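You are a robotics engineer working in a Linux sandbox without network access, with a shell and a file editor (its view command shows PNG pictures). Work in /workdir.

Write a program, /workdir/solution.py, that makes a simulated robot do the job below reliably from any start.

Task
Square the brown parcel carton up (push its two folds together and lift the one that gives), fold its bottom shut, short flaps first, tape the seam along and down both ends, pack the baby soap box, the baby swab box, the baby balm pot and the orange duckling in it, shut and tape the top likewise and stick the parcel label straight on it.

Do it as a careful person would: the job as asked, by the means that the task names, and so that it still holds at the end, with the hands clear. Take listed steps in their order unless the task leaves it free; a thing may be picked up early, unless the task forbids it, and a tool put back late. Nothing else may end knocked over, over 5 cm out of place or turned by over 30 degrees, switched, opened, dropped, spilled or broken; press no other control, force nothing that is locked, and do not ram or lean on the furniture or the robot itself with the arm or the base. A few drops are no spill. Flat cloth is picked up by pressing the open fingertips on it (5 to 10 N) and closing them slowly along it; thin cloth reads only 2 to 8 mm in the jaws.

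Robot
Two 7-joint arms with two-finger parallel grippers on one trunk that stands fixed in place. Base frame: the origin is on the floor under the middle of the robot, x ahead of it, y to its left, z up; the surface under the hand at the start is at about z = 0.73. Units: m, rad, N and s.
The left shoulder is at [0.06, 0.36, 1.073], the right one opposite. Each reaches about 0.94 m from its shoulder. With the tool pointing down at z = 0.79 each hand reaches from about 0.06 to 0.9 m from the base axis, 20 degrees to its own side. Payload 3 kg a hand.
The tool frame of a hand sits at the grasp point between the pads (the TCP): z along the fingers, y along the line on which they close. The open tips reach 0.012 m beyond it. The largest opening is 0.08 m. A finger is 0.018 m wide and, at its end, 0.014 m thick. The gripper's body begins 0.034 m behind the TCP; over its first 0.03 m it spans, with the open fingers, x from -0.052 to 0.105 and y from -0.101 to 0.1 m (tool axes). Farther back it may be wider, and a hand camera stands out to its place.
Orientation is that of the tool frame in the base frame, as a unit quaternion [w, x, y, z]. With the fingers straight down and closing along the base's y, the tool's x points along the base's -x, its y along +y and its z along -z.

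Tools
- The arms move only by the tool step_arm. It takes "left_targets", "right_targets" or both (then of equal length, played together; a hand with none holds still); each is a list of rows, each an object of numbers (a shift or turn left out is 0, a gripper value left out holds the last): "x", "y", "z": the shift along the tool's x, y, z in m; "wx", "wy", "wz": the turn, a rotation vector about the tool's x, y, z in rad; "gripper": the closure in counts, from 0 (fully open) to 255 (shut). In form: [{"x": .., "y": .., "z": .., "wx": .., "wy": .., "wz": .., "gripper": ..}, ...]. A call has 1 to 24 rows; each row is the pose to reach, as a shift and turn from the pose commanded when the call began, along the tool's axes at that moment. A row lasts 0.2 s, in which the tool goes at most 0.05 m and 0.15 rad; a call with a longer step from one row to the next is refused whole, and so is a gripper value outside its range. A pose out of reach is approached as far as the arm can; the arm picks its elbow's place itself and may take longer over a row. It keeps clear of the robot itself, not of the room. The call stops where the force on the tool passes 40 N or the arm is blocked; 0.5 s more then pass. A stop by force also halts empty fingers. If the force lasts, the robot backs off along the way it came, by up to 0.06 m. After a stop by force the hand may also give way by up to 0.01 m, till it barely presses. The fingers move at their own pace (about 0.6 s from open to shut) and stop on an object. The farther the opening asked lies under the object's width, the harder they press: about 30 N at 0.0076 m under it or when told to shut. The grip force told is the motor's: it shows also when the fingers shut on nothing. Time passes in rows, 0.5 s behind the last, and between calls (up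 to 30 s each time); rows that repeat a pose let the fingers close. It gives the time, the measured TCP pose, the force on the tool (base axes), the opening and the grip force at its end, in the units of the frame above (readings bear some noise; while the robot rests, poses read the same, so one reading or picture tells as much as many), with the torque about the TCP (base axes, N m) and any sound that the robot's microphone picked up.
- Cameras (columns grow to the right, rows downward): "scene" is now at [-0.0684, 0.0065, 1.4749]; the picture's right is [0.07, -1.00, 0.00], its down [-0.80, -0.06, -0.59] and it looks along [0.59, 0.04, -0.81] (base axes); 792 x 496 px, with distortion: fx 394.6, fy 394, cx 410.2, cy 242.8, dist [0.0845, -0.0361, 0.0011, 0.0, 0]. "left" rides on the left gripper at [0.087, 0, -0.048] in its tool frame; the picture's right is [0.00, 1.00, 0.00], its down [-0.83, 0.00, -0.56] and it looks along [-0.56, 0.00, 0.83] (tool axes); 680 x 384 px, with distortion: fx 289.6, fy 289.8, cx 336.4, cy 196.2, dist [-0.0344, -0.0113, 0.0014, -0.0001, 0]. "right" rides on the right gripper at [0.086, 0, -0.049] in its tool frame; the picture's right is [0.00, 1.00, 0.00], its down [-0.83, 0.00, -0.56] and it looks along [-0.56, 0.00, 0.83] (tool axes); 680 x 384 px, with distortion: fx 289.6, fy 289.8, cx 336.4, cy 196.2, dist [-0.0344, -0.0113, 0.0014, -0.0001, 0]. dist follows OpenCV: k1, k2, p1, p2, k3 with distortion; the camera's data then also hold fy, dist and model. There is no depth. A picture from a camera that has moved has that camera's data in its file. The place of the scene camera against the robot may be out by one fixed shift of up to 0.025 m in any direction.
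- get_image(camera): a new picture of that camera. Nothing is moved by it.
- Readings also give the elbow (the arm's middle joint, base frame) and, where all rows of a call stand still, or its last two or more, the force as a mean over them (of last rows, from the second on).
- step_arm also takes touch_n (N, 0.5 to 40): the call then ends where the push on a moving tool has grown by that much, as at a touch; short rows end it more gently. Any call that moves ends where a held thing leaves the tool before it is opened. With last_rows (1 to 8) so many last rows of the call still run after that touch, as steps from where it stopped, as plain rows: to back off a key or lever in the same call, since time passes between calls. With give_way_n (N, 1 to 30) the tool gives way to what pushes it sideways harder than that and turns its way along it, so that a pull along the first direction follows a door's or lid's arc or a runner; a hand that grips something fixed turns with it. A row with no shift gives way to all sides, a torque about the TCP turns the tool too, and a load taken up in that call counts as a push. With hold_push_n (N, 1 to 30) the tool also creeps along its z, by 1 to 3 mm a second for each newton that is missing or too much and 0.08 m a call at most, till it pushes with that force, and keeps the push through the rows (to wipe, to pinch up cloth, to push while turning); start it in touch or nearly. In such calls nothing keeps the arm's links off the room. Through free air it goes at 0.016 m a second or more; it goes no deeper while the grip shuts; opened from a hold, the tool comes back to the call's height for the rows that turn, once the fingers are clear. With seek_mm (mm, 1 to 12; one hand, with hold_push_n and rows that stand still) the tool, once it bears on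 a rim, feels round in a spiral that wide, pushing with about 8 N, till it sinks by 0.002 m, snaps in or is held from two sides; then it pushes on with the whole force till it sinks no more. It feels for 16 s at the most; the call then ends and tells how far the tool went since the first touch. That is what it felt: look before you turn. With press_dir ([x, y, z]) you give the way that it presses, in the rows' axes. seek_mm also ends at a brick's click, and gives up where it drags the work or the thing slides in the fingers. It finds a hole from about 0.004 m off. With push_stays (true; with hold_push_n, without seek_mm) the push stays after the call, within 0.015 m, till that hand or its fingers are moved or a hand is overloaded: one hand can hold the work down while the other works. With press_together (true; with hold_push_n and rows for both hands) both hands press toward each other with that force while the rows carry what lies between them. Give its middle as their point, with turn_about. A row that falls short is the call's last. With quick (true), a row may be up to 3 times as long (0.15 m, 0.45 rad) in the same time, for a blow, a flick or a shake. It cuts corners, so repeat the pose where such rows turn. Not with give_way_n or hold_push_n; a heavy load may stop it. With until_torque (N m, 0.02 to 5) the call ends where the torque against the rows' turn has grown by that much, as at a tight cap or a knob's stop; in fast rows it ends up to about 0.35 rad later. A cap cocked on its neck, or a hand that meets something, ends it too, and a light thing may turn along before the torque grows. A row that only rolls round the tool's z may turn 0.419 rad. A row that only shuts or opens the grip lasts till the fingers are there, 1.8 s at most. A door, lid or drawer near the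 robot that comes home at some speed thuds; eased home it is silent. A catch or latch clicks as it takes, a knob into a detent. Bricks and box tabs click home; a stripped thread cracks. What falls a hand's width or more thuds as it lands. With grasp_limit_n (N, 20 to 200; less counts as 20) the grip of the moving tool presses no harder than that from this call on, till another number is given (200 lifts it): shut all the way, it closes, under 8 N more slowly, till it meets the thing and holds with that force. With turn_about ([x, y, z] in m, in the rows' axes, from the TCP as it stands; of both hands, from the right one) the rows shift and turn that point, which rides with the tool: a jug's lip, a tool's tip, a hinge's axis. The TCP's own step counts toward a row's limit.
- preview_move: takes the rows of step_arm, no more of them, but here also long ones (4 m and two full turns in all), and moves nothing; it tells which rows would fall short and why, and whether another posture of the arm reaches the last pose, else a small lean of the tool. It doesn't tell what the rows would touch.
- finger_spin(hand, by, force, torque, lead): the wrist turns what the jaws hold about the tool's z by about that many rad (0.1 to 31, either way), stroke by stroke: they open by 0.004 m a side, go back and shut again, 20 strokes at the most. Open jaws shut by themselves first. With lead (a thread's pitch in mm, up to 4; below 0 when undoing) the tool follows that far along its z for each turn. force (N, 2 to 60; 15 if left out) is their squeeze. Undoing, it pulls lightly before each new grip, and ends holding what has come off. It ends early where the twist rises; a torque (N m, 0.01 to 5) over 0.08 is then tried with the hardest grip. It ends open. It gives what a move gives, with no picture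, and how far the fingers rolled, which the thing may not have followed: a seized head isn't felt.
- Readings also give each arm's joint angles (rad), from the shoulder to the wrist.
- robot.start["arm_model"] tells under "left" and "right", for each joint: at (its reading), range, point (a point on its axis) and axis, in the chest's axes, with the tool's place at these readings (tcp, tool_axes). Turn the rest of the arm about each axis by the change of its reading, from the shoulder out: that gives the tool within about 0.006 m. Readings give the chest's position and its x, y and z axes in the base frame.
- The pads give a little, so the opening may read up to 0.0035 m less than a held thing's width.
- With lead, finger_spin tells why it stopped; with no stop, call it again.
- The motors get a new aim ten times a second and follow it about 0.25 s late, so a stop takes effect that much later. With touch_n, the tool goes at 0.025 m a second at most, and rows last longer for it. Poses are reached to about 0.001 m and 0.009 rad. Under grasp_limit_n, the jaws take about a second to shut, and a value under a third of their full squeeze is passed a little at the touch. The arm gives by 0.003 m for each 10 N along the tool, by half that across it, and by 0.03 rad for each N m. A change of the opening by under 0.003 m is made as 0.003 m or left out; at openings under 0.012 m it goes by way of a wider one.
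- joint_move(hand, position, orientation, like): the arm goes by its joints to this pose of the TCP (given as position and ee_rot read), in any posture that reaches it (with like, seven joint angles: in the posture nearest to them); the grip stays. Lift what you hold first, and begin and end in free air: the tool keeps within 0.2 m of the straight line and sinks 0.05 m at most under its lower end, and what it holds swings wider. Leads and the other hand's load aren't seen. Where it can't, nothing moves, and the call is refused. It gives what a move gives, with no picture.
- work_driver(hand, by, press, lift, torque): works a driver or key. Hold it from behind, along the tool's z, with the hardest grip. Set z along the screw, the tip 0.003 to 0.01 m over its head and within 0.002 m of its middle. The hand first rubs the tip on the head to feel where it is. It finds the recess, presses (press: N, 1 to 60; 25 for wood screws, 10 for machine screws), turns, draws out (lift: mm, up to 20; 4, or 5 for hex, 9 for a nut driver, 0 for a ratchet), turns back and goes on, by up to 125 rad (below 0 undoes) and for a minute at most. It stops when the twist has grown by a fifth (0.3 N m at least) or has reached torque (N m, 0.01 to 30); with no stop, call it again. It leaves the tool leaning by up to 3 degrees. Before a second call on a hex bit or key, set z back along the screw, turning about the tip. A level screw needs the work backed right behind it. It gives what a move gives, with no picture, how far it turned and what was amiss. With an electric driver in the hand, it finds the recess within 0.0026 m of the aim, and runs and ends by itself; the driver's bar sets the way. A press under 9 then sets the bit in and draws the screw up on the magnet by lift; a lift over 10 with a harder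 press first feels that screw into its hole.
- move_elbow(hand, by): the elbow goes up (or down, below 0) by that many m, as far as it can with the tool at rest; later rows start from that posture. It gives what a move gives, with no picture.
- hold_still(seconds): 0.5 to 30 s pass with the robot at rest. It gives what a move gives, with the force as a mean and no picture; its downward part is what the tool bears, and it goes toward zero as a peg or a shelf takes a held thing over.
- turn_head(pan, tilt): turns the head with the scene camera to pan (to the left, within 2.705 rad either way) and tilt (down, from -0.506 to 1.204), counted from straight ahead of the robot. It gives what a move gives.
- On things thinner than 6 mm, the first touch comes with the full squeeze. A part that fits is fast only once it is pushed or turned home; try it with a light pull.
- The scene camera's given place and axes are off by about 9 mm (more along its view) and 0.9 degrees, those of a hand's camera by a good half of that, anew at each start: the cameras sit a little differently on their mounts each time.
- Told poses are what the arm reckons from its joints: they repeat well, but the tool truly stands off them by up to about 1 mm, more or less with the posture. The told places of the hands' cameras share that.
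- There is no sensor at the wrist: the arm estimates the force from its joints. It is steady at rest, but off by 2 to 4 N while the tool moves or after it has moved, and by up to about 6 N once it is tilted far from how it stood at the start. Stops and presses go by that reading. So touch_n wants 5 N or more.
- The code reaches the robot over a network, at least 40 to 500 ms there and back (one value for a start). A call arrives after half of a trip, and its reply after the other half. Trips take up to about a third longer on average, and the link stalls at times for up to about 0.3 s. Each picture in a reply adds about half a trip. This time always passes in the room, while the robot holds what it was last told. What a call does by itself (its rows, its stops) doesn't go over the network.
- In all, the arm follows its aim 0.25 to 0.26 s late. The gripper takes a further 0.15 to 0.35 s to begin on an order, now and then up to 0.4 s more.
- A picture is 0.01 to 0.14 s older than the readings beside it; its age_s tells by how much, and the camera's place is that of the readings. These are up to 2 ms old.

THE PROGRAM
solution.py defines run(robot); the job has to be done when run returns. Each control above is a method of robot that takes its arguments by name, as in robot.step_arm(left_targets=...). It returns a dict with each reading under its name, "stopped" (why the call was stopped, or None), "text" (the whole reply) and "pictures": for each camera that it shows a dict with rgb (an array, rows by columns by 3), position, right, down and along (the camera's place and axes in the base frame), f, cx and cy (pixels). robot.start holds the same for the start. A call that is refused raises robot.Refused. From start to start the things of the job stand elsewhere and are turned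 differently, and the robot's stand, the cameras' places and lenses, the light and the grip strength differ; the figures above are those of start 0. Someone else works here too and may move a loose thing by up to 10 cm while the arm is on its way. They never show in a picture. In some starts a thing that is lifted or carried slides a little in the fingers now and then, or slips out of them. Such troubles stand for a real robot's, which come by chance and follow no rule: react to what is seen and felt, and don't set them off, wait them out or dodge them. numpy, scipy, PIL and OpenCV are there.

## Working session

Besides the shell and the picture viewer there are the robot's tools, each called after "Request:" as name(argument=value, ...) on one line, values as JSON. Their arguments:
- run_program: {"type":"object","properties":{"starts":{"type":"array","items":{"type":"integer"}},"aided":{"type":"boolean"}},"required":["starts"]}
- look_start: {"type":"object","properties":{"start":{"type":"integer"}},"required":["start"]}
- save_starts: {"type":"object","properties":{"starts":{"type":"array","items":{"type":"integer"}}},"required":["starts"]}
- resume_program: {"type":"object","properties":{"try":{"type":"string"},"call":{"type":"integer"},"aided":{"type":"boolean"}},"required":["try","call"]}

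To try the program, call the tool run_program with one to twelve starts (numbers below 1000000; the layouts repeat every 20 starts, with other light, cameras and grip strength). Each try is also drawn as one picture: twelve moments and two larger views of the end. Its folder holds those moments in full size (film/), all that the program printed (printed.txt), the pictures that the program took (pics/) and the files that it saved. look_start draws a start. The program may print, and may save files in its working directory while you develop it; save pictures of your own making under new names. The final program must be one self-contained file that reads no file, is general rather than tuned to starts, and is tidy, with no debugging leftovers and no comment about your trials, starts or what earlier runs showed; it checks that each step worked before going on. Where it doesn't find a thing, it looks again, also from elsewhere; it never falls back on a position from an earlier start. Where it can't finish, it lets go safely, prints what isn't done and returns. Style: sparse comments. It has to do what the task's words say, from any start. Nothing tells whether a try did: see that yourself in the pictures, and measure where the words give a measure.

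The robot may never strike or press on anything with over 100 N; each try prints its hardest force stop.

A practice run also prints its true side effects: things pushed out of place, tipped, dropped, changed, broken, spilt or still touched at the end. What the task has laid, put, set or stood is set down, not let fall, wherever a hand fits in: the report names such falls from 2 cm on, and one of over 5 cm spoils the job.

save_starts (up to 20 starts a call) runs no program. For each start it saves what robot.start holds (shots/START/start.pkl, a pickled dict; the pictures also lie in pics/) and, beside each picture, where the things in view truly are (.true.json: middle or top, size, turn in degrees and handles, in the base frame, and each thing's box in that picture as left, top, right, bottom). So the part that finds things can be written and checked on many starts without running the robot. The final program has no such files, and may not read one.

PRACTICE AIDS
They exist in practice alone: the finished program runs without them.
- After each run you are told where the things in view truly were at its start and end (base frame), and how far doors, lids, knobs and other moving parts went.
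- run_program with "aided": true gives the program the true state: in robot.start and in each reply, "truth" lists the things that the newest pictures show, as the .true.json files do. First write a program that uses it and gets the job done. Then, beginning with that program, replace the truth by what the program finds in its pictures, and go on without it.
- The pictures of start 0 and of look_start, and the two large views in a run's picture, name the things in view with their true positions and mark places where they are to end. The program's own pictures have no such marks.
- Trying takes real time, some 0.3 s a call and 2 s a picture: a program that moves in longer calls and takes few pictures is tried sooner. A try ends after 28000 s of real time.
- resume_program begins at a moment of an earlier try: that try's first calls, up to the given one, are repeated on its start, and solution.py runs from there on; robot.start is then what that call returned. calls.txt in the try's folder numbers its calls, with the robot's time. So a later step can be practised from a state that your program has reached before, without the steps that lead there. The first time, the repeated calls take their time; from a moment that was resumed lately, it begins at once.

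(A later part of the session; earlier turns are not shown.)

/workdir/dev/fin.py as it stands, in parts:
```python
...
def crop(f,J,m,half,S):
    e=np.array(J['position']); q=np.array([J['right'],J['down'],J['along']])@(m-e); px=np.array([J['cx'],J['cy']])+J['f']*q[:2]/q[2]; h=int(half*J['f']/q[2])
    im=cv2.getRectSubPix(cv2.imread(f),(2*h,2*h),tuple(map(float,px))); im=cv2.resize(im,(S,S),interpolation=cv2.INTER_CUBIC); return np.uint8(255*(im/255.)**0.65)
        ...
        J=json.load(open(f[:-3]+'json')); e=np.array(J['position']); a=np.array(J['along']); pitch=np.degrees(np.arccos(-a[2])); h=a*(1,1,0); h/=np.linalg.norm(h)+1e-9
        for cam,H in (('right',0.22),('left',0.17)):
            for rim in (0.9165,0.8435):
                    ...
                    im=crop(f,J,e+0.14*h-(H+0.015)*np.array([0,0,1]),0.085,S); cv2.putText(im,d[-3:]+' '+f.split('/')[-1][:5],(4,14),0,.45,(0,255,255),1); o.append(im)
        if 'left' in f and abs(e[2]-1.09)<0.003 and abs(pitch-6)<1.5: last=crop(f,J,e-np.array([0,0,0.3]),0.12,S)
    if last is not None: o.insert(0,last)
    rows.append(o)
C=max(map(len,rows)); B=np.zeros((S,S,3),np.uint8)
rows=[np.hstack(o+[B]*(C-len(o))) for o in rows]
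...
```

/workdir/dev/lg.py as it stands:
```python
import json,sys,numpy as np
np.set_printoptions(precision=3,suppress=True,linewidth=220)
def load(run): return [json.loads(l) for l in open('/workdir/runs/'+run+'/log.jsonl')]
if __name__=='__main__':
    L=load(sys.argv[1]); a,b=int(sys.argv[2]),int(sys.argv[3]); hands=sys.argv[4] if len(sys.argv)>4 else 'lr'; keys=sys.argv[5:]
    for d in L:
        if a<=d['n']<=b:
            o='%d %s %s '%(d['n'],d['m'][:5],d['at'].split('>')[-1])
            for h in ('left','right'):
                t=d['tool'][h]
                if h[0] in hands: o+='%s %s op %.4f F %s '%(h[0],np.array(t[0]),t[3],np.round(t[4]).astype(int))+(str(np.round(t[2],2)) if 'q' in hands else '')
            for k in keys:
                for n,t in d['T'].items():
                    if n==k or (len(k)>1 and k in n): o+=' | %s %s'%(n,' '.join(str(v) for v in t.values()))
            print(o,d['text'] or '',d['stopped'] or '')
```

View /tmp/m.png

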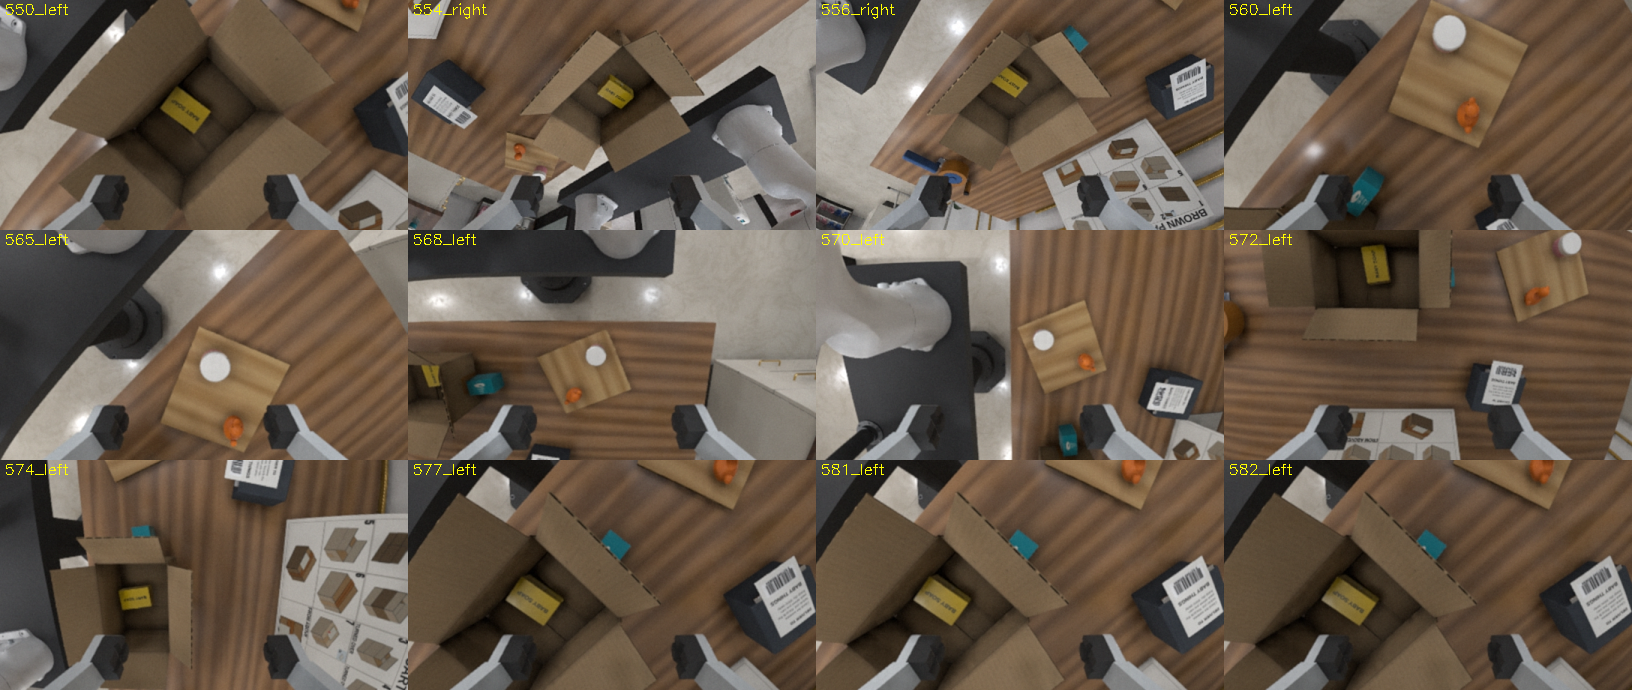

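```bash
cd /workdir && sed -i "s/if 'left' in f and abs(e\[2\]-1.09)<0.003 and abs(pitch-6)<1.5: last/if 'left' in f and abs(e[2]-1.09)<0.003 and abs(pitch-6)<1.5 and e[1]<-0.1: last/; s/for cam,H in (('right',0.22),('left',0.17)):/for cam,H in (('right',0.22),('left',0.17)):/" dev/fin.py && python3 - <<'E'
s=open('/workdir/dev/fin.py').read()
s=s.replace("last=crop(f,J,e-np.array([0,0,0.3]),0.12,S)","last=crop(f,J,e-np.array([0,0,0.3]),0.16,S)")
s=s.replace("C=max(map(len,rows))","rows=[o[i:i+7] for o in rows for i in range(0,len(o),7)]\nC=max(map(len,rows))").replace("S=150","S=130")
open('/workdir/dev/fin.py','w').write(s)
E
python3 dev/fin.py '108*' 107_start201 107_start208
```

```text
(1300, 1820, 3)
```

View /tmp/fin.png

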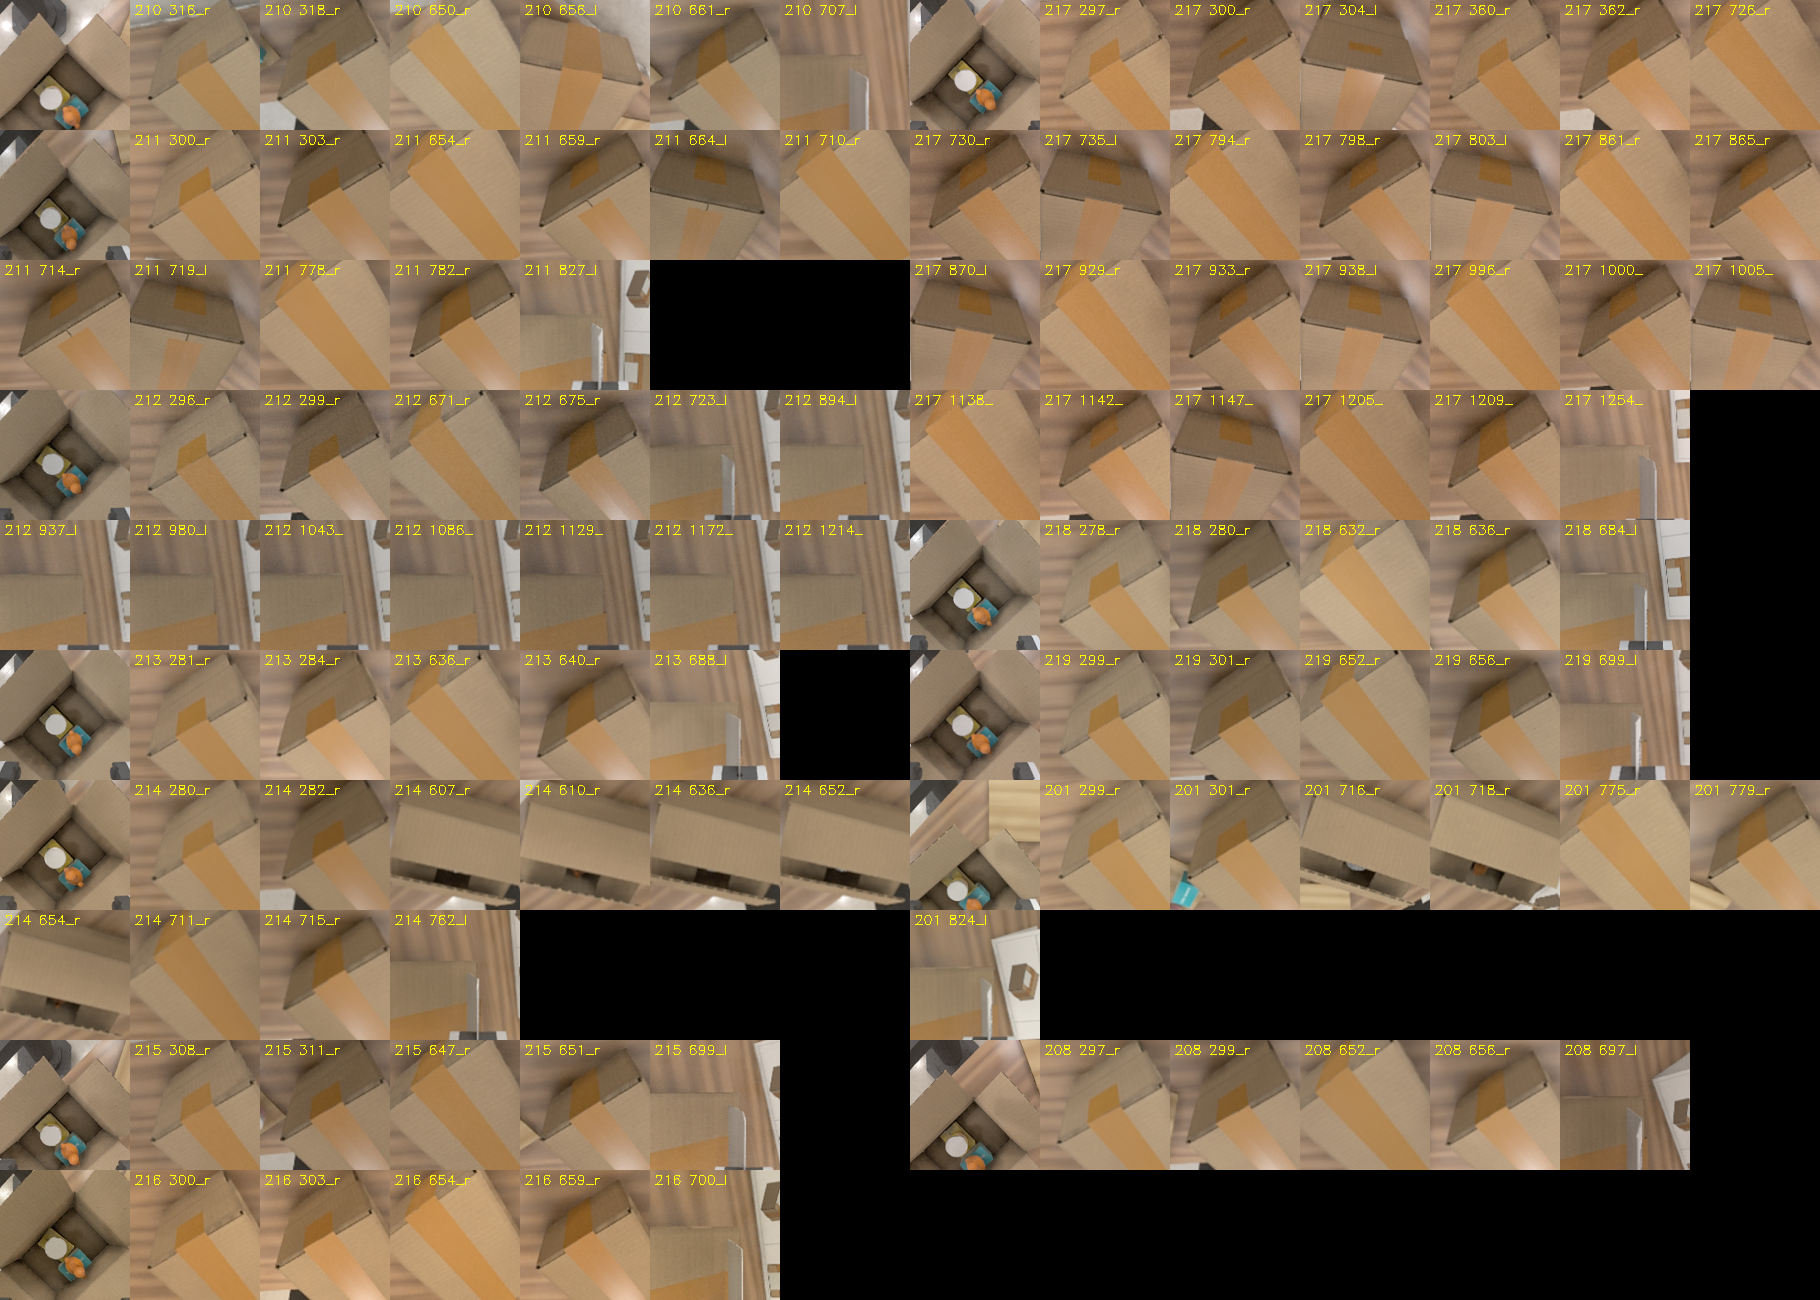

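```bash
cd /workdir && cat dev/tp.py | head -40; python3 dev/ez.py 109_start217 109_start212; grep -c . runs/109_start217/log.jsonl; python3 dev/lg.py 109_start217 190 872 r gun | grep ' tape:\| roll:\|take_gun' | cut -c1-170 | head -60
```

```text
"""tp.py RUNGLOB: the taping passes in the carton's true frame"""
import sys,glob,json
src=open('/workdir/src/a_core.py').read(); exec(src)
sh=open('/workdir/src/shadow.py').read(); exec(sh[sh.index('def _box_pose'):sh.index('def _true_pose')])
N=int(sys.argv[1])
for d in [d for p in sys.argv[2:] for d in sorted(glob.glob('/workdir/runs/'+p))]:
    L=[json.loads(l) for l in open(d+'/log.jsonl')]; T={}; k=0; o=[]
    for e in L:
        T.update(e['T']); fn=e['at'].split('>')[-1]
        if not fn.startswith(('tape:','roll:')) or e['m']!='step_arm':
            if fn.startswith('put_gun') and o: print(d.split('/')[-1][4:],*o,sep=' | '); o=[];k=0
            continue
        k+=1
        b=_box_pose(T); u=rot(Z,b[2])@X; u*=np.sign(u[0]); n=np.cross(Z,u); top=vec(b[0],b[1],TABLE+(0.1135 if T['c']['centre'][2]<0.82 else 0.1865)+0.002)
        p,q,_,op,F=e['tool']['right']; R=Rotation.from_quat(q[1:]+q[:1]).as_matrix()@down(0,-18).T; r=vec(*p)-R@vec(-0.181,0.033,0)
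        if k==1: b0=top
        if np.linalg.norm(r-top)<0.17 and len(o)<N:
            if not o: F0=vec(*F)
            o.append('%d r %.1f %.1f %.1f F %.0f %.0f c %.1f%s'%(e['n'],(r-top)@u*1e3,(r-top)@n*1e3,(r-top)[2]*1e3,(F-F0)@u,(F-F0)[2],(top-b0)@u*1e3,'' if 'c' in e['T'] else '?'))
873
209 step_ take_gun:987 r [ 0.515 -0.6    1.079] op 0.0798 F [ 0  2 -1]  | blue tape gun [0.516, -0.61, 0.759] 1.0 0  
210 joint take_gun:987 r [ 0.475 -0.627  1.079] op 0.0798 F [1 2 0]  | blue tape gun [0.516, -0.61, 0.759] 1.0 0  
211 step_ take_gun:987 r [ 0.476 -0.627  0.819] op 0.0577 F [0 1 0]  | blue tape gun [0.516, -0.61, 0.759] 1.0 0  
213 step_ take_gun:989 r [ 0.476 -0.627  0.759] op 0.0577 F [1 2 0]  | blue tape gun [0.516, -0.61, 0.759] 1.0 0  
214 step_ take_gun:990 r [ 0.475 -0.626  0.759] op 0.0220 F [-2  1  0]  | blue tape gun [0.515, -0.609, 0.759] 0.0 0  
215 step_ take_gun:993 r [ 0.476 -0.627  0.859] op 0.0220 F [ 0  1 -6]  | blue tape gun [0.516, -0.61, 0.86] 1.0 0  
216 joint tape:1427 r [ 0.476 -0.627  0.859] op 0.0220 F [ 1  0 -5]  | blue tape gun [0.516, -0.609, 0.859] 1.0 0  
217 step_ tape:1427 r [ 0.476 -0.627  0.859] op 0.0220 F [ 0  1 -6]  | blue tape gun [0.516, -0.609, 0.859] 1.0 0  
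219 step_ tape:1429 r [ 0.476 -0.627  0.859] op 0.0220 F [ 0  1 -6]  | blue tape gun [0.516, -0.609, 0.86] 1.0 0  
220 step_ tape:1430 r [ 0.649 -0.067  1.071] op 0.0220 F [ 0  2 -3]  | blue tape gun [0.658, -0.062, 1.029] -150.0 90  
221 step_ tape:1431 r [ 0.66  -0.059  1.033] op 0.0220 F [ 0  2 -3]  | blue tape gun [0.664, -0.058, 0.989] -150.0 90  
222 step_ tape:1433 r [ 0.642 -0.071  1.034] op 0.0227 F [ 4  6 -3]  | blue tape gun [0.649, -0.068, 0.99] -151.0 90 ['heard: rip'] 
223 step_ tape:1436 r [ 0.636 -0.073  1.089] op 0.0227 F [ 1  1 -3]  | blue tape gun [0.644, -0.07, 1.044] -147.0 90  
224 step_ tape:1438 r [ 0.552 -0.122  1.118] op 0.0220 F [2 3 1]  | blue tape gun [0.575, -0.11, 1.08] 29.0 90  
225 step_ tape:1438 r [ 0.535 -0.131  1.117] op 0.0220 F [4 5 4]  | blue tape gun [0.559, -0.119, 1.08] 28.0 90 ['heard: snap, rip'] 
226 step_ tape:1443 r [ 0.535 -0.131  1.117] op 0.0220 F [3 5 4]  | blue tape gun [0.559, -0.118, 1.08] 29.0 90  
227 step_ tape:1444 r [ 0.535 -0.131  1.117] op 0.0220 F [2 4 5]  | blue tape gun [0.559, -0.119, 1.08] 29.0 90  
228 step_ tape:1445 r [ 0.535 -0.131  1.117] op 0.0220 F [3 3 5]  | blue tape gun [0.559, -0.119, 1.08] 28.0 90  
229 step_ tape:1448 r [ 0.502 -0.15   1.117] op 0.0220 F [1 4 5]  | blue tape gun [0.527, -0.137, 1.08] 29.0 90 ['heard: rip'] 
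230 step_ tape:1448 r [ 0.458 -0.175  1.116] op 0.0220 F [2 5 8]  | blue tape gun [0.483, -0.162, 1.08] 29.0 90 ['heard: rip, rip'] 
231 step_ tape:1448 r [ 0.415 -0.2    1.116] op 0.0220 F [2 3 5]  | blue tape gun [0.44, -0.187, 1.08] 29.0 90 ['heard: rip, rip'] 
232 step_ tape:1448 r [ 0.372 -0.225  1.116] op 0.0220 F [2 4 4]  | blue tape gun [0.397, -0.212, 1.08] 29.0 90 ['heard: rip, rip'] 
233 step_ tape:1449 r [ 0.3   -0.265  1.093] op 0.0220 F [ 1  2 -2]  | blue tape gun [0.332, -0.247, 1.066] 30.0 90  
234 step_ tape:1449 r [ 0.244 -0.297  1.033] op 0.0220 F [ 0  2 -2]  | blue tape gun [0.283, -0.276, 1.023] 29.0 90  
235 step_ tape:1450 r [ 0.259 -0.289  0.997] op 0.0227 F [-3  2  0]  | blue tape gun [0.298, -0.268, 0.984] 30.0 90 ['heard: rip'] 
236 step_ tape:1451 r [ 0.285 -0.274  1.056] op 0.0227 F [ 2  2 -3]  | blue tape gun [0.316, -0.257, 1.026] 29.0 90  
237 step_ tape:1451 r [ 0.323 -0.252  1.133] op 0.0220 F [ 2  3 -4]  | blue tape gun [0.345, -0.24, 1.094] 29.0 90 ['heard: snap'] 
238 step_ tape:1451 r [ 0.325 -0.251  1.144] op 0.0220 F [ 0  0 -4]  | blue tape gun [0.346, -0.24, 1.105] 29.0 90  
239 step_ tape:1452 r [ 0.325 -0.251  1.144] op 0.0220 F [ 0  0 -4]  | blue tape gun [0.347, -0.24, 1.104] 29.0 90  
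240 step_ tape:1453 r [ 0.325 -0.252  1.144] op 0.0220 F [ 0  2 -2]  | blue tape gun [0.347, -0.24, 1.104] 29.0 90  
241 step_ tape:1454 r [ 0.495 -0.408  1.144] op 0.0220 F [ 0  2 -3]  | blue tape gun [0.516, -0.397, 1.104] 29.0 90  
267 step_ take_gun:987 r [ 0.515 -0.601  1.079] op 0.0801 F [ 0 -1  0]  | blue tape gun [0.518, -0.61, 0.759] 0.0 0  
268 joint take_gun:987 r [ 0.478 -0.627  1.08 ] op 0.0801 F [ 1  1 -1]  | blue tape gun [0.518, -0.61, 0.759] 0.0 0  
269 step_ take_gun:987 r [ 0.478 -0.627  0.818] op 0.0581 F [0 1 0]  | blue tape gun [0.518, -0.61, 0.759] 0.0 0  
271 step_ take_gun:989 r [ 0.479 -0.626  0.759] op 0.0581 F [ 0  2 -1]  | blue tape gun [0.518, -0.61, 0.759] 0.0 0  
272 step_ take_gun:990 r [ 0.479 -0.626  0.759] op 0.0220 F [-3  2  0]  | blue tape gun [0.518, -0.609, 0.759] 0.0 0  
273 step_ take_gun:993 r [ 0.478 -0.626  0.86 ] op 0.0220 F [ 1  1 -6]  | blue tape gun [0.518, -0.609, 0.86] 0.0 0  
274 joint tape:1427 r [ 0.478 -0.626  0.859] op 0.0220 F [ 1  1 -4]  | blue tape gun [0.518, -0.609, 0.859] 0.0 0  
275 step_ tape:1427 r [ 0.479 -0.626  0.859] op 0.0220 F [ 1  2 -5]  | blue tape gun [0.518, -0.609, 0.859] 0.0 0  
277 step_ tape:1429 r [ 0.478 -0.626  0.859] op 0.0220 F [ 1  1 -5]  | blue tape gun [0.518, -0.609, 0.86] 0.0 0  
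278 step_ tape:1430 r [ 0.646 -0.064  1.072] op 0.0220 F [ 1  0 -4]  | blue tape gun [0.655, -0.059, 1.03] -149.0 90  
279 step_ tape:1431 r [ 0.658 -0.058  1.033] op 0.0220 F [ 1  1 -3]  | blue tape gun [0.662, -0.056, 0.989] -150.0 90  
280 step_ tape:1433 r [ 0.64  -0.067  1.034] op 0.0227 F [ 5  6 -3]  | blue tape gun [0.646, -0.064, 0.99] -149.0 90 ['heard: rip'] 
281 step_ tape:1436 r [ 0.634 -0.071  1.089] op 0.0227 F [ 1  2 -3]  | blue tape gun [0.642, -0.067, 1.045] -147.0 90  
282 step_ tape:1438 r [ 0.55  -0.121  1.118] op 0.0220 F [ 0  2 -4]  | blue tape gun [0.573, -0.109, 1.08] 30.0 90  
283 step_ tape:1438 r [ 0.533 -0.13   1.117] op 0.0220 F [ 2  3 -1]  | blue tape gun [0.557, -0.117, 1.08] 30.0 90  
284 step_ tape:1443 r [ 0.533 -0.13   1.117] op 0.0220 F [2 3 1]  | blue tape gun [0.557, -0.117, 1.08] 30.0 90 ['heard: snap, rip'] 
285 step_ tape:1444 r [ 0.533 -0.13   1.117] op 0.0220 F [0 3 3]  | blue tape gun [0.557, -0.117, 1.08] 29.0 90  
286 step_ tape:1445 r [ 0.533 -0.13   1.117] op 0.0220 F [0 3 2]  | blue tape gun [0.557, -0.117, 1.08] 29.0 90  
287 step_ tape:1448 r [ 0.501 -0.15   1.116] op 0.0220 F [2 4 6]  | blue tape gun [0.525, -0.136, 1.08] 30.0 90 ['heard: rip'] 
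288 step_ tape:1448 r [ 0.458 -0.175  1.116] op 0.0220 F [2 3 7]  | blue tape gun [0.482, -0.161, 1.08] 30.0 90 ['heard: rip'] 
289 step_ tape:1448 r [ 0.414 -0.201  1.116] op 0.0220 F [2 3 5]  | blue tape gun [0.438, -0.187, 1.08] 30.0 90 ['heard: rip, rip'] 
290 step_ tape:1448 r [ 0.371 -0.225  1.116] op 0.0220 F [1 4 4]  | blue tape gun [0.395, -0.212, 1.08] 30.0 90 ['heard: rip, rip'] 
291 step_ tape:1449 r [ 0.299 -0.267  1.091] op 0.0220 F [ 1  3 -3]  | blue tape gun [0.332, -0.25, 1.065] 30.0 90  
292 step_ tape:1449 r [ 0.245 -0.299  1.032] op 0.0220 F [ 0  4 -2]  | blue tape gun [0.283, -0.277, 1.022] 30.0 90  
293 step_ tape:1450 r [ 0.26  -0.29   0.996] op 0.0227 F [-2  1  0]  | blue tape gun [0.298, -0.269, 0.983] 30.0 90 ['heard: rip'] 
294 step_ tape:1451 r [ 0.285 -0.276  1.056] op 0.0227 F [ 0  2 -4]  | blue tape gun [0.315, -0.26, 1.026] 29.0 90  
295 step_ tape:1451 r [ 0.323 -0.254  1.132] op 0.0220 F [ 1  1 -2]  | blue tape gun [0.345, -0.242, 1.093] 28.0 90  
296 step_ tape:1451 r [ 0.325 -0.253  1.142] op 0.0220 F [ 0  2 -4]  | blue tape gun [0.346, -0.242, 1.103] 26.0 89 ['heard: snap'] 
297 step_ tape:1452 r [ 0.325 -0.253  1.142] op 0.0220 F [ 0  2 -4]  | blue tape gun [0.346, -0.242, 1.103] 26.0 89  
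```

View /tmp/ez.png

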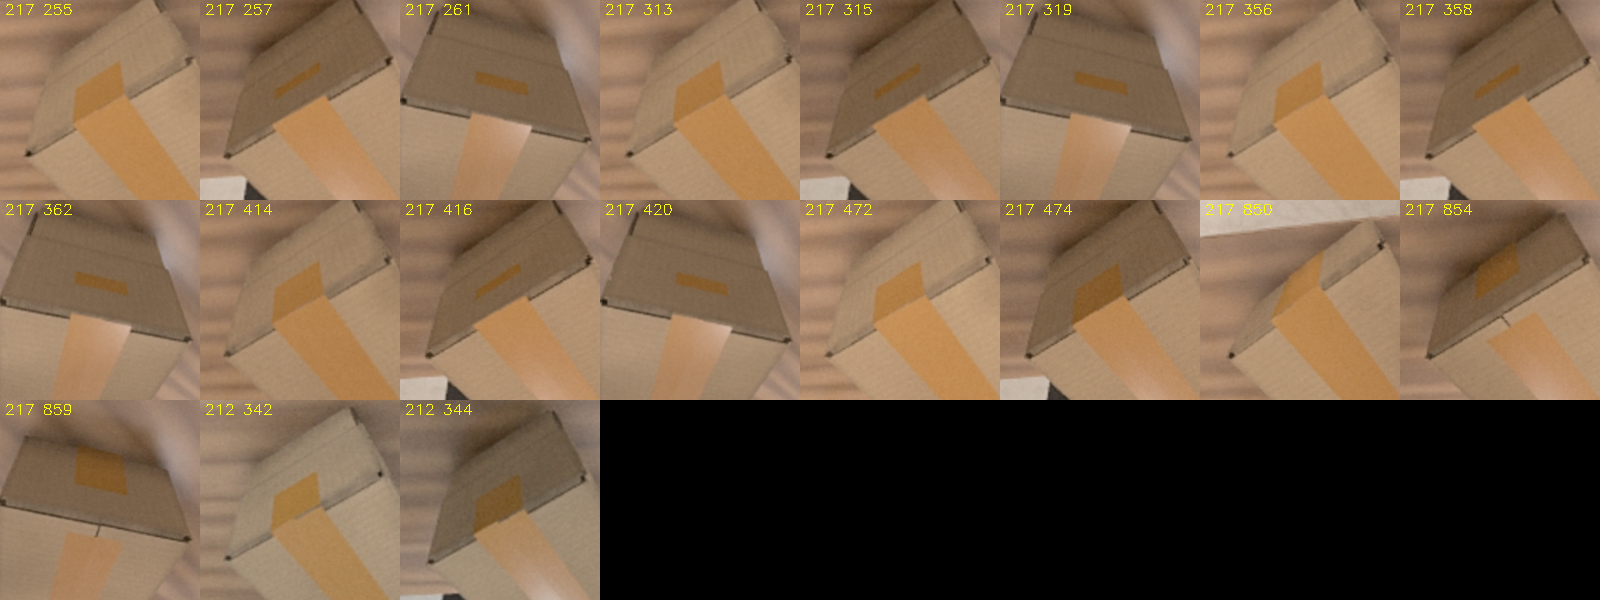

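```bash
cd /workdir && python3 dev/tp.py 5 109_start217 109_start212 109_start213 '099*' | cut -c1-200; grep 'find tape\|find gun\|find carton' runs/109_start217/full.txt | sed -n 8,22p
```

```text
start217 | 220 r 142.0 -1.1 -20.5 F 0 0 c 0.0 | 221 r 132.0 -0.8 -48.2 F 0 -0 c 0.0 | 222 r 113.9 0.1 -48.6 F 6 -1 c -0.2 | 223 r 111.5 -1.4 3.9 F 1 -0 c 0.3 | 224 r 97.6 -1.2 15.5 F 3 4 c 0.3
start217 | 278 r 140.6 2.9 -19.5 F 0 0 c 0.4 | 279 r 130.1 2.7 -47.9 F 1 1 c 0.4 | 280 r 113.1 3.9 -49.0 F 6 0 c 0.4 | 281 r 111.7 2.7 3.2 F 1 1 c 0.4 | 282 r 97.0 2.5 15.6 F 0 -1 c 0.4
start217 | 379 r 141.0 -0.2 -20.0 F 0 0 c -0.5 | 380 r 131.0 2.1 -47.7 F -2 -3 c -0.5 | 381 r 112.3 1.1 -48.6 F 6 -0 c -0.5 | 382 r 111.7 1.0 3.5 F 2 -1 c -0.5 | 383 r 96.6 0.7 15.3 F 3 -2 c -0.5
start217 | 437 r 140.0 4.1 -20.8 F 0 0 c -0.1 | 438 r 129.5 3.7 -48.3 F 1 -1 c -0.1 | 439 r 112.5 2.8 -49.7 F 6 -0 c -1.0 | 440 r 111.1 3.6 2.8 F 0 -0 c -0.1 | 441 r 96.5 2.4 15.0 F 2 0 c -0.1
start217 | 810 r 142.0 1.8 -20.6 F 0 0 c 0.0 | 811 r 130.2 0.4 -48.5 F -0 -1 c 0.0 | 812 r 112.2 0.1 -48.8 F 3 -2 c 0.0 | 813 r 112.2 0.2 2.8 F 0 -2 c 0.0 | 814 r 97.3 0.5 15.0 F -2 1 c 0.0
start212 | 307 r 142.2 -0.9 -20.1 F 0 0 c -0.8 | 308 r 131.6 -0.5 -47.6 F 1 -1 c -0.8 | 309 r 116.4 -0.1 -48.8 F 7 -1 c -0.5 | 310 r 113.4 -1.0 4.1 F 2 -1 c -0.5 | 311 r 97.6 -1.2 15.7 F 1 2 c 0.0
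start213 | 203 r 139.4 -2.9 -20.9 F 0 0 c -0.4 | 204 r 130.3 -2.6 -48.3 F -1 2 c -0.4 | 205 r 117.2 -1.7 -50.4 F 9 2 c -0.7 | 206 r 111.9 -3.1 2.5 F 2 2 c -0.2 | 207 r 96.5 -2.8 15.4 F -0 4 c -0.2
start213 | 536 r 140.9 -0.7 -20.2 F 0 0 c 0.0 | 537 r 130.1 -0.8 -48.4 F -1 -1 c 0.0 | 538 r 118.1 -0.2 -50.0 F 7 -1 c -0.5 | 539 r 114.4 -0.6 2.7 F 2 -0 c -1.4 | 540 r 98.2 -0.3 15.1 F 1 2 c -1.4
start121 | 250 r 139.2 -5.0 -20.2 F 0 0 c 0.3 | 251 r 130.6 -4.2 -48.3 F -0 1 c 0.3 | 252 r 116.4 -2.5 -49.5 F 8 2 c -0.5 | 253 r 111.6 -2.5 3.6 F 3 2 c 0.4 | 254 r 96.3 -3.4 15.3 F 2 2 c 0.4
start121 | 606 r 139.2 -2.8 -19.5 F 0 0 c 0.0 | 607 r 129.9 -2.5 -48.4 F 0 -0 c 0.0 | 608 r 115.1 -1.1 -49.2 F 6 0 c 0.0 | 609 r 112.4 -2.1 3.0 F 1 1 c 0.0 | 610 r 97.4 -1.8 15.2 F 1 5 c 0.0
start124 | 221 r 140.8 -3.8 -19.7 F 0 0 c 0.0 | 222 r 129.9 -2.4 -48.2 F 2 -2 c 0.0 | 223 r 112.9 -2.5 -49.2 F 7 -2 c 0.0 | 224 r 112.6 -2.7 2.8 F 3 -2 c 0.0 | 225 r 95.3 -3.7 15.9 F 2 2 c 0.5
start124 | 584 r 140.8 -3.5 -19.7 F 0 0 c 0.0 | 585 r 130.6 -3.2 -47.8 F -0 2 c 0.0 | 586 r 113.3 -2.0 -48.4 F 6 0 c 0.0 | 587 r 112.6 -3.1 2.5 F 1 1 c 0.0 | 588 r 96.3 -2.9 15.2 F 2 4 c 0.0
start128 | 221 r 141.5 -0.6 -20.3 F 0 0 c -0.9 | 222 r 131.0 -0.4 -47.2 F -0 1 c -0.9 | 223 r 115.6 -0.4 -49.2 F 6 0 c -0.7 | 224 r 113.6 -0.3 2.1 F 2 -1 c -0.7 | 225 r 96.8 -1.2 14.9 F 1 3 c -0.2
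start128 | 556 r 141.1 -1.5 -20.2 F 0 0 c 0.0 | 557 r 131.6 -0.7 -48.8 F -0 0 c 0.0 | 558 r 115.5 -0.1 -49.5 F 7 0 c 0.0 | 559 r 111.9 -1.3 3.1 F 1 -2 c 0.0 | 560 r 97.0 -0.1 15.1 F 3 2 c 0.0
start129 | 204 r 141.8 -3.4 -19.8 F 0 0 c 0.0 | 205 r 131.4 -2.6 -47.3 F 0 1 c 0.0 | 206 r 117.6 -3.0 -48.8 F 8 2 c -0.6 | 207 r 113.4 -2.9 3.6 F 3 1 c 0.3 | 208 r 97.3 -4.3 15.7 F 1 3 c -0.1
start129 | 559 r 142.4 -0.8 -19.9 F 0 0 c 0.0 | 560 r 131.9 -1.3 -47.9 F -0 -1 c 0.0 | 561 r 117.7 -2.0 -49.4 F 8 -1 c 0.0 | 562 r 113.8 0.2 4.1 F 4 0 c -0.5 | 563 r 99.6 -0.8 15.4 F -0 1 c -0.5
start133 | 222 r 141.3 -4.7 -19.0 F 0 0 c 0.0 | 223 r 131.4 -2.9 -47.4 F 2 0 c 0.0 | 224 r 115.9 -3.6 -49.0 F 7 -2 c 0.3 | 225 r 112.6 -4.0 3.3 F 2 0 c 0.3 | 226 r 97.8 -3.4 15.7 F 2 2 c 0.3
start133 | 539 r 140.7 -0.4 -20.0 F 0 0 c 0.0 | 540 r 131.6 -1.6 -47.7 F 0 0 c 0.0 | 541 r 117.0 -0.3 -49.5 F 6 0 c 0.0 | 542 r 113.1 -0.7 3.3 F 1 1 c 0.0 | 543 r 98.4 -0.6 14.7 F 0 3 c 0.0
start135 | 221 r 140.9 -2.5 -20.3 F 0 0 c 0.0 | 222 r 130.8 -2.8 -48.9 F 2 -1 c 0.0 | 223 r 113.6 -1.8 -49.4 F 6 -1 c 0.4 | 224 r 112.2 -2.9 2.3 F 3 -2 c 0.4 | 225 r 96.0 -3.3 15.2 F 3 2 c 0.9
start135 | 539 r 140.0 -1.1 -20.2 F 0 0 c 0.0 | 540 r 129.8 -0.2 -48.1 F -0 2 c 0.0 | 541 r 113.4 -0.2 -49.0 F 5 1 c 0.0 | 542 r 111.7 0.5 3.1 F 1 -0 c 0.0 | 543 r 97.4 0.5 14.4 F -2 0 c 0.0
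start136 | 204 r 139.3 -0.1 -19.8 F 0 0 c 0.0 | 205 r 131.9 0.7 -48.7 F 1 1 c -0.5 | 206 r 114.7 -0.2 -50.0 F 5 1 c -0.2 | 207 r 113.1 0.1 2.3 F 2 0 c -0.2 | 208 r 97.1 0.1 15.2 F 0 4 c 0.3
start136 | 538 r 141.8 2.3 -20.6 F 0 0 c 0.0 | 539 r 130.7 1.1 -48.0 F 0 1 c 0.0 | 540 r 114.4 1.7 -48.9 F 6 1 c 0.0 | 541 r 112.7 1.2 2.8 F 2 1 c 0.0 | 542 r 98.2 2.0 15.1 F 1 3 c 0.0
start138 | 204 r 141.1 -3.7 -19.9 F 0 0 c 0.0 | 205 r 132.0 -2.8 -47.6 F 1 -2 c 0.0 | 206 r 117.2 -3.6 -49.9 F 8 -1 c -0.7 | 207 r 113.8 -3.2 2.8 F 4 0 c 0.1 | 208 r 99.0 -4.0 15.7 F 5 2 c -0.2
start138 | 569 r 141.2 -2.4 -20.3 F 0 0 c 0.0 | 570 r 132.1 -1.6 -48.2 F -0 1 c 0.0 | 571 r 116.2 -2.5 -49.2 F 7 0 c 0.0 | 572 r 113.6 -1.7 2.8 F 3 2 c -0.5 | 573 r 98.4 -1.3 15.0 F 0 1 c -0.5
  172 find carton 0.472 -0.156 88 88 79 84 45 51 err -0 1 -0 -2 -7 -3 0 -1 share 0.83
  188 find carton 0.459 -0.174 30 89 84 82 45 61 err 0 1 -0 -1 -3 -6 0 9 share 0.71
  205 find carton 0.471 -0.167 30 89 85 83 46 58 err 0 0 -0 -1 -2 -4 2 7 share 0.73
  208 find gun 0.657 -0.658 1 err -1 -1 -0 share 1.00
  253 find carton 0.470 -0.167 30 89 90 89 93 83 err -1 0 0 -1 0 -1 3 -7 share 0.71
  266 find gun 0.659 -0.660 -0 err 0 -0 -0 share 0.99
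  311 find carton 0.470 -0.168 30 89 90 90 86 83 err -1 0 -0 -0 1 -0 -4 -8 share 0.74
  324 find gun 0.658 -0.662 -0 err -1 -1 -0 share 0.99
  339 find carton 0.470 -0.168 29 90 90 90 86 82 err -2 1 -1 1 1 -0 -5 -8 share 0.73
  348 find gun 0.658 -0.660 -0 err 0 1 -0 share 0.99
  354 find carton 0.470 -0.168 29 90 90 89 85 83 err -2 1 -1 0 0 -0 -5 -7 share 0.76
  367 find gun 0.658 -0.660 -0 err 0 1 -0 share 0.99
  412 find carton 0.471 -0.168 30 89 90 90 87 82 err -1 -0 0 -0 0 -0 -3 -8 share 0.68
  425 find gun 0.659 -0.662 -0 err -0 -1 -0 share 0.99
  470 find carton 0.471 -0.168 30 90 89 90 91 81 err -1 0 -0 1 -0 -0 1 -9 share 0.72
```

```bash
cd /workdir; ls; wc -l src/*.py; cat mk.sh; ls runs | tail -20
```

```text
__pycache__
dev
mk.sh
old
pics
runs
shots
solution.py
src
src_079
src_087
src_090
src_095
src_098
src_099
src_106
st19
start0
  262 src/a_core.py
  113 src/aid.py
  546 src/b_see.py
  817 src/c_job.py
   25 src/d_run.py
  129 src/shadow.py
 1892 total
#!/bin/bash
# mk.sh FIRST LAST MAXSET [STATE.pkl]     or: mk.sh final
cd /workdir
if [ "$1" = final ]; then cat src/a_core.py src/b_see.py src/c_job.py src/d_run.py > solution.py
else
  ST=None; BASE=0
  if [ -n "$4" ]; then ST="'$(base64 -w0 $4)'"; BASE=$(basename $4 .pkl | cut -d_ -f3); echo "resume at call $BASE"; fi
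  { cat src/a_core.py src/b_see.py src/c_job.py src/d_run.py src/shadow.py; echo "FIRST, LAST, MAXSET, BASE = $1, $2, $3, $BASE"; echo "STATE = $ST"; echo "HOOK = '$(echo "$HOOK" | base64 -w0)'"; } > solution.py
fi
python3 -m py_compile solution.py
107_start208
107_start209
108_start210
108_start211
108_start212
108_start213
108_start214
108_start215
108_start216
108_start217
108_start218
108_start219
109_start212
109_start213
109_start217
110_start212
111_start212
112_start212
113_start212
114_start212
```

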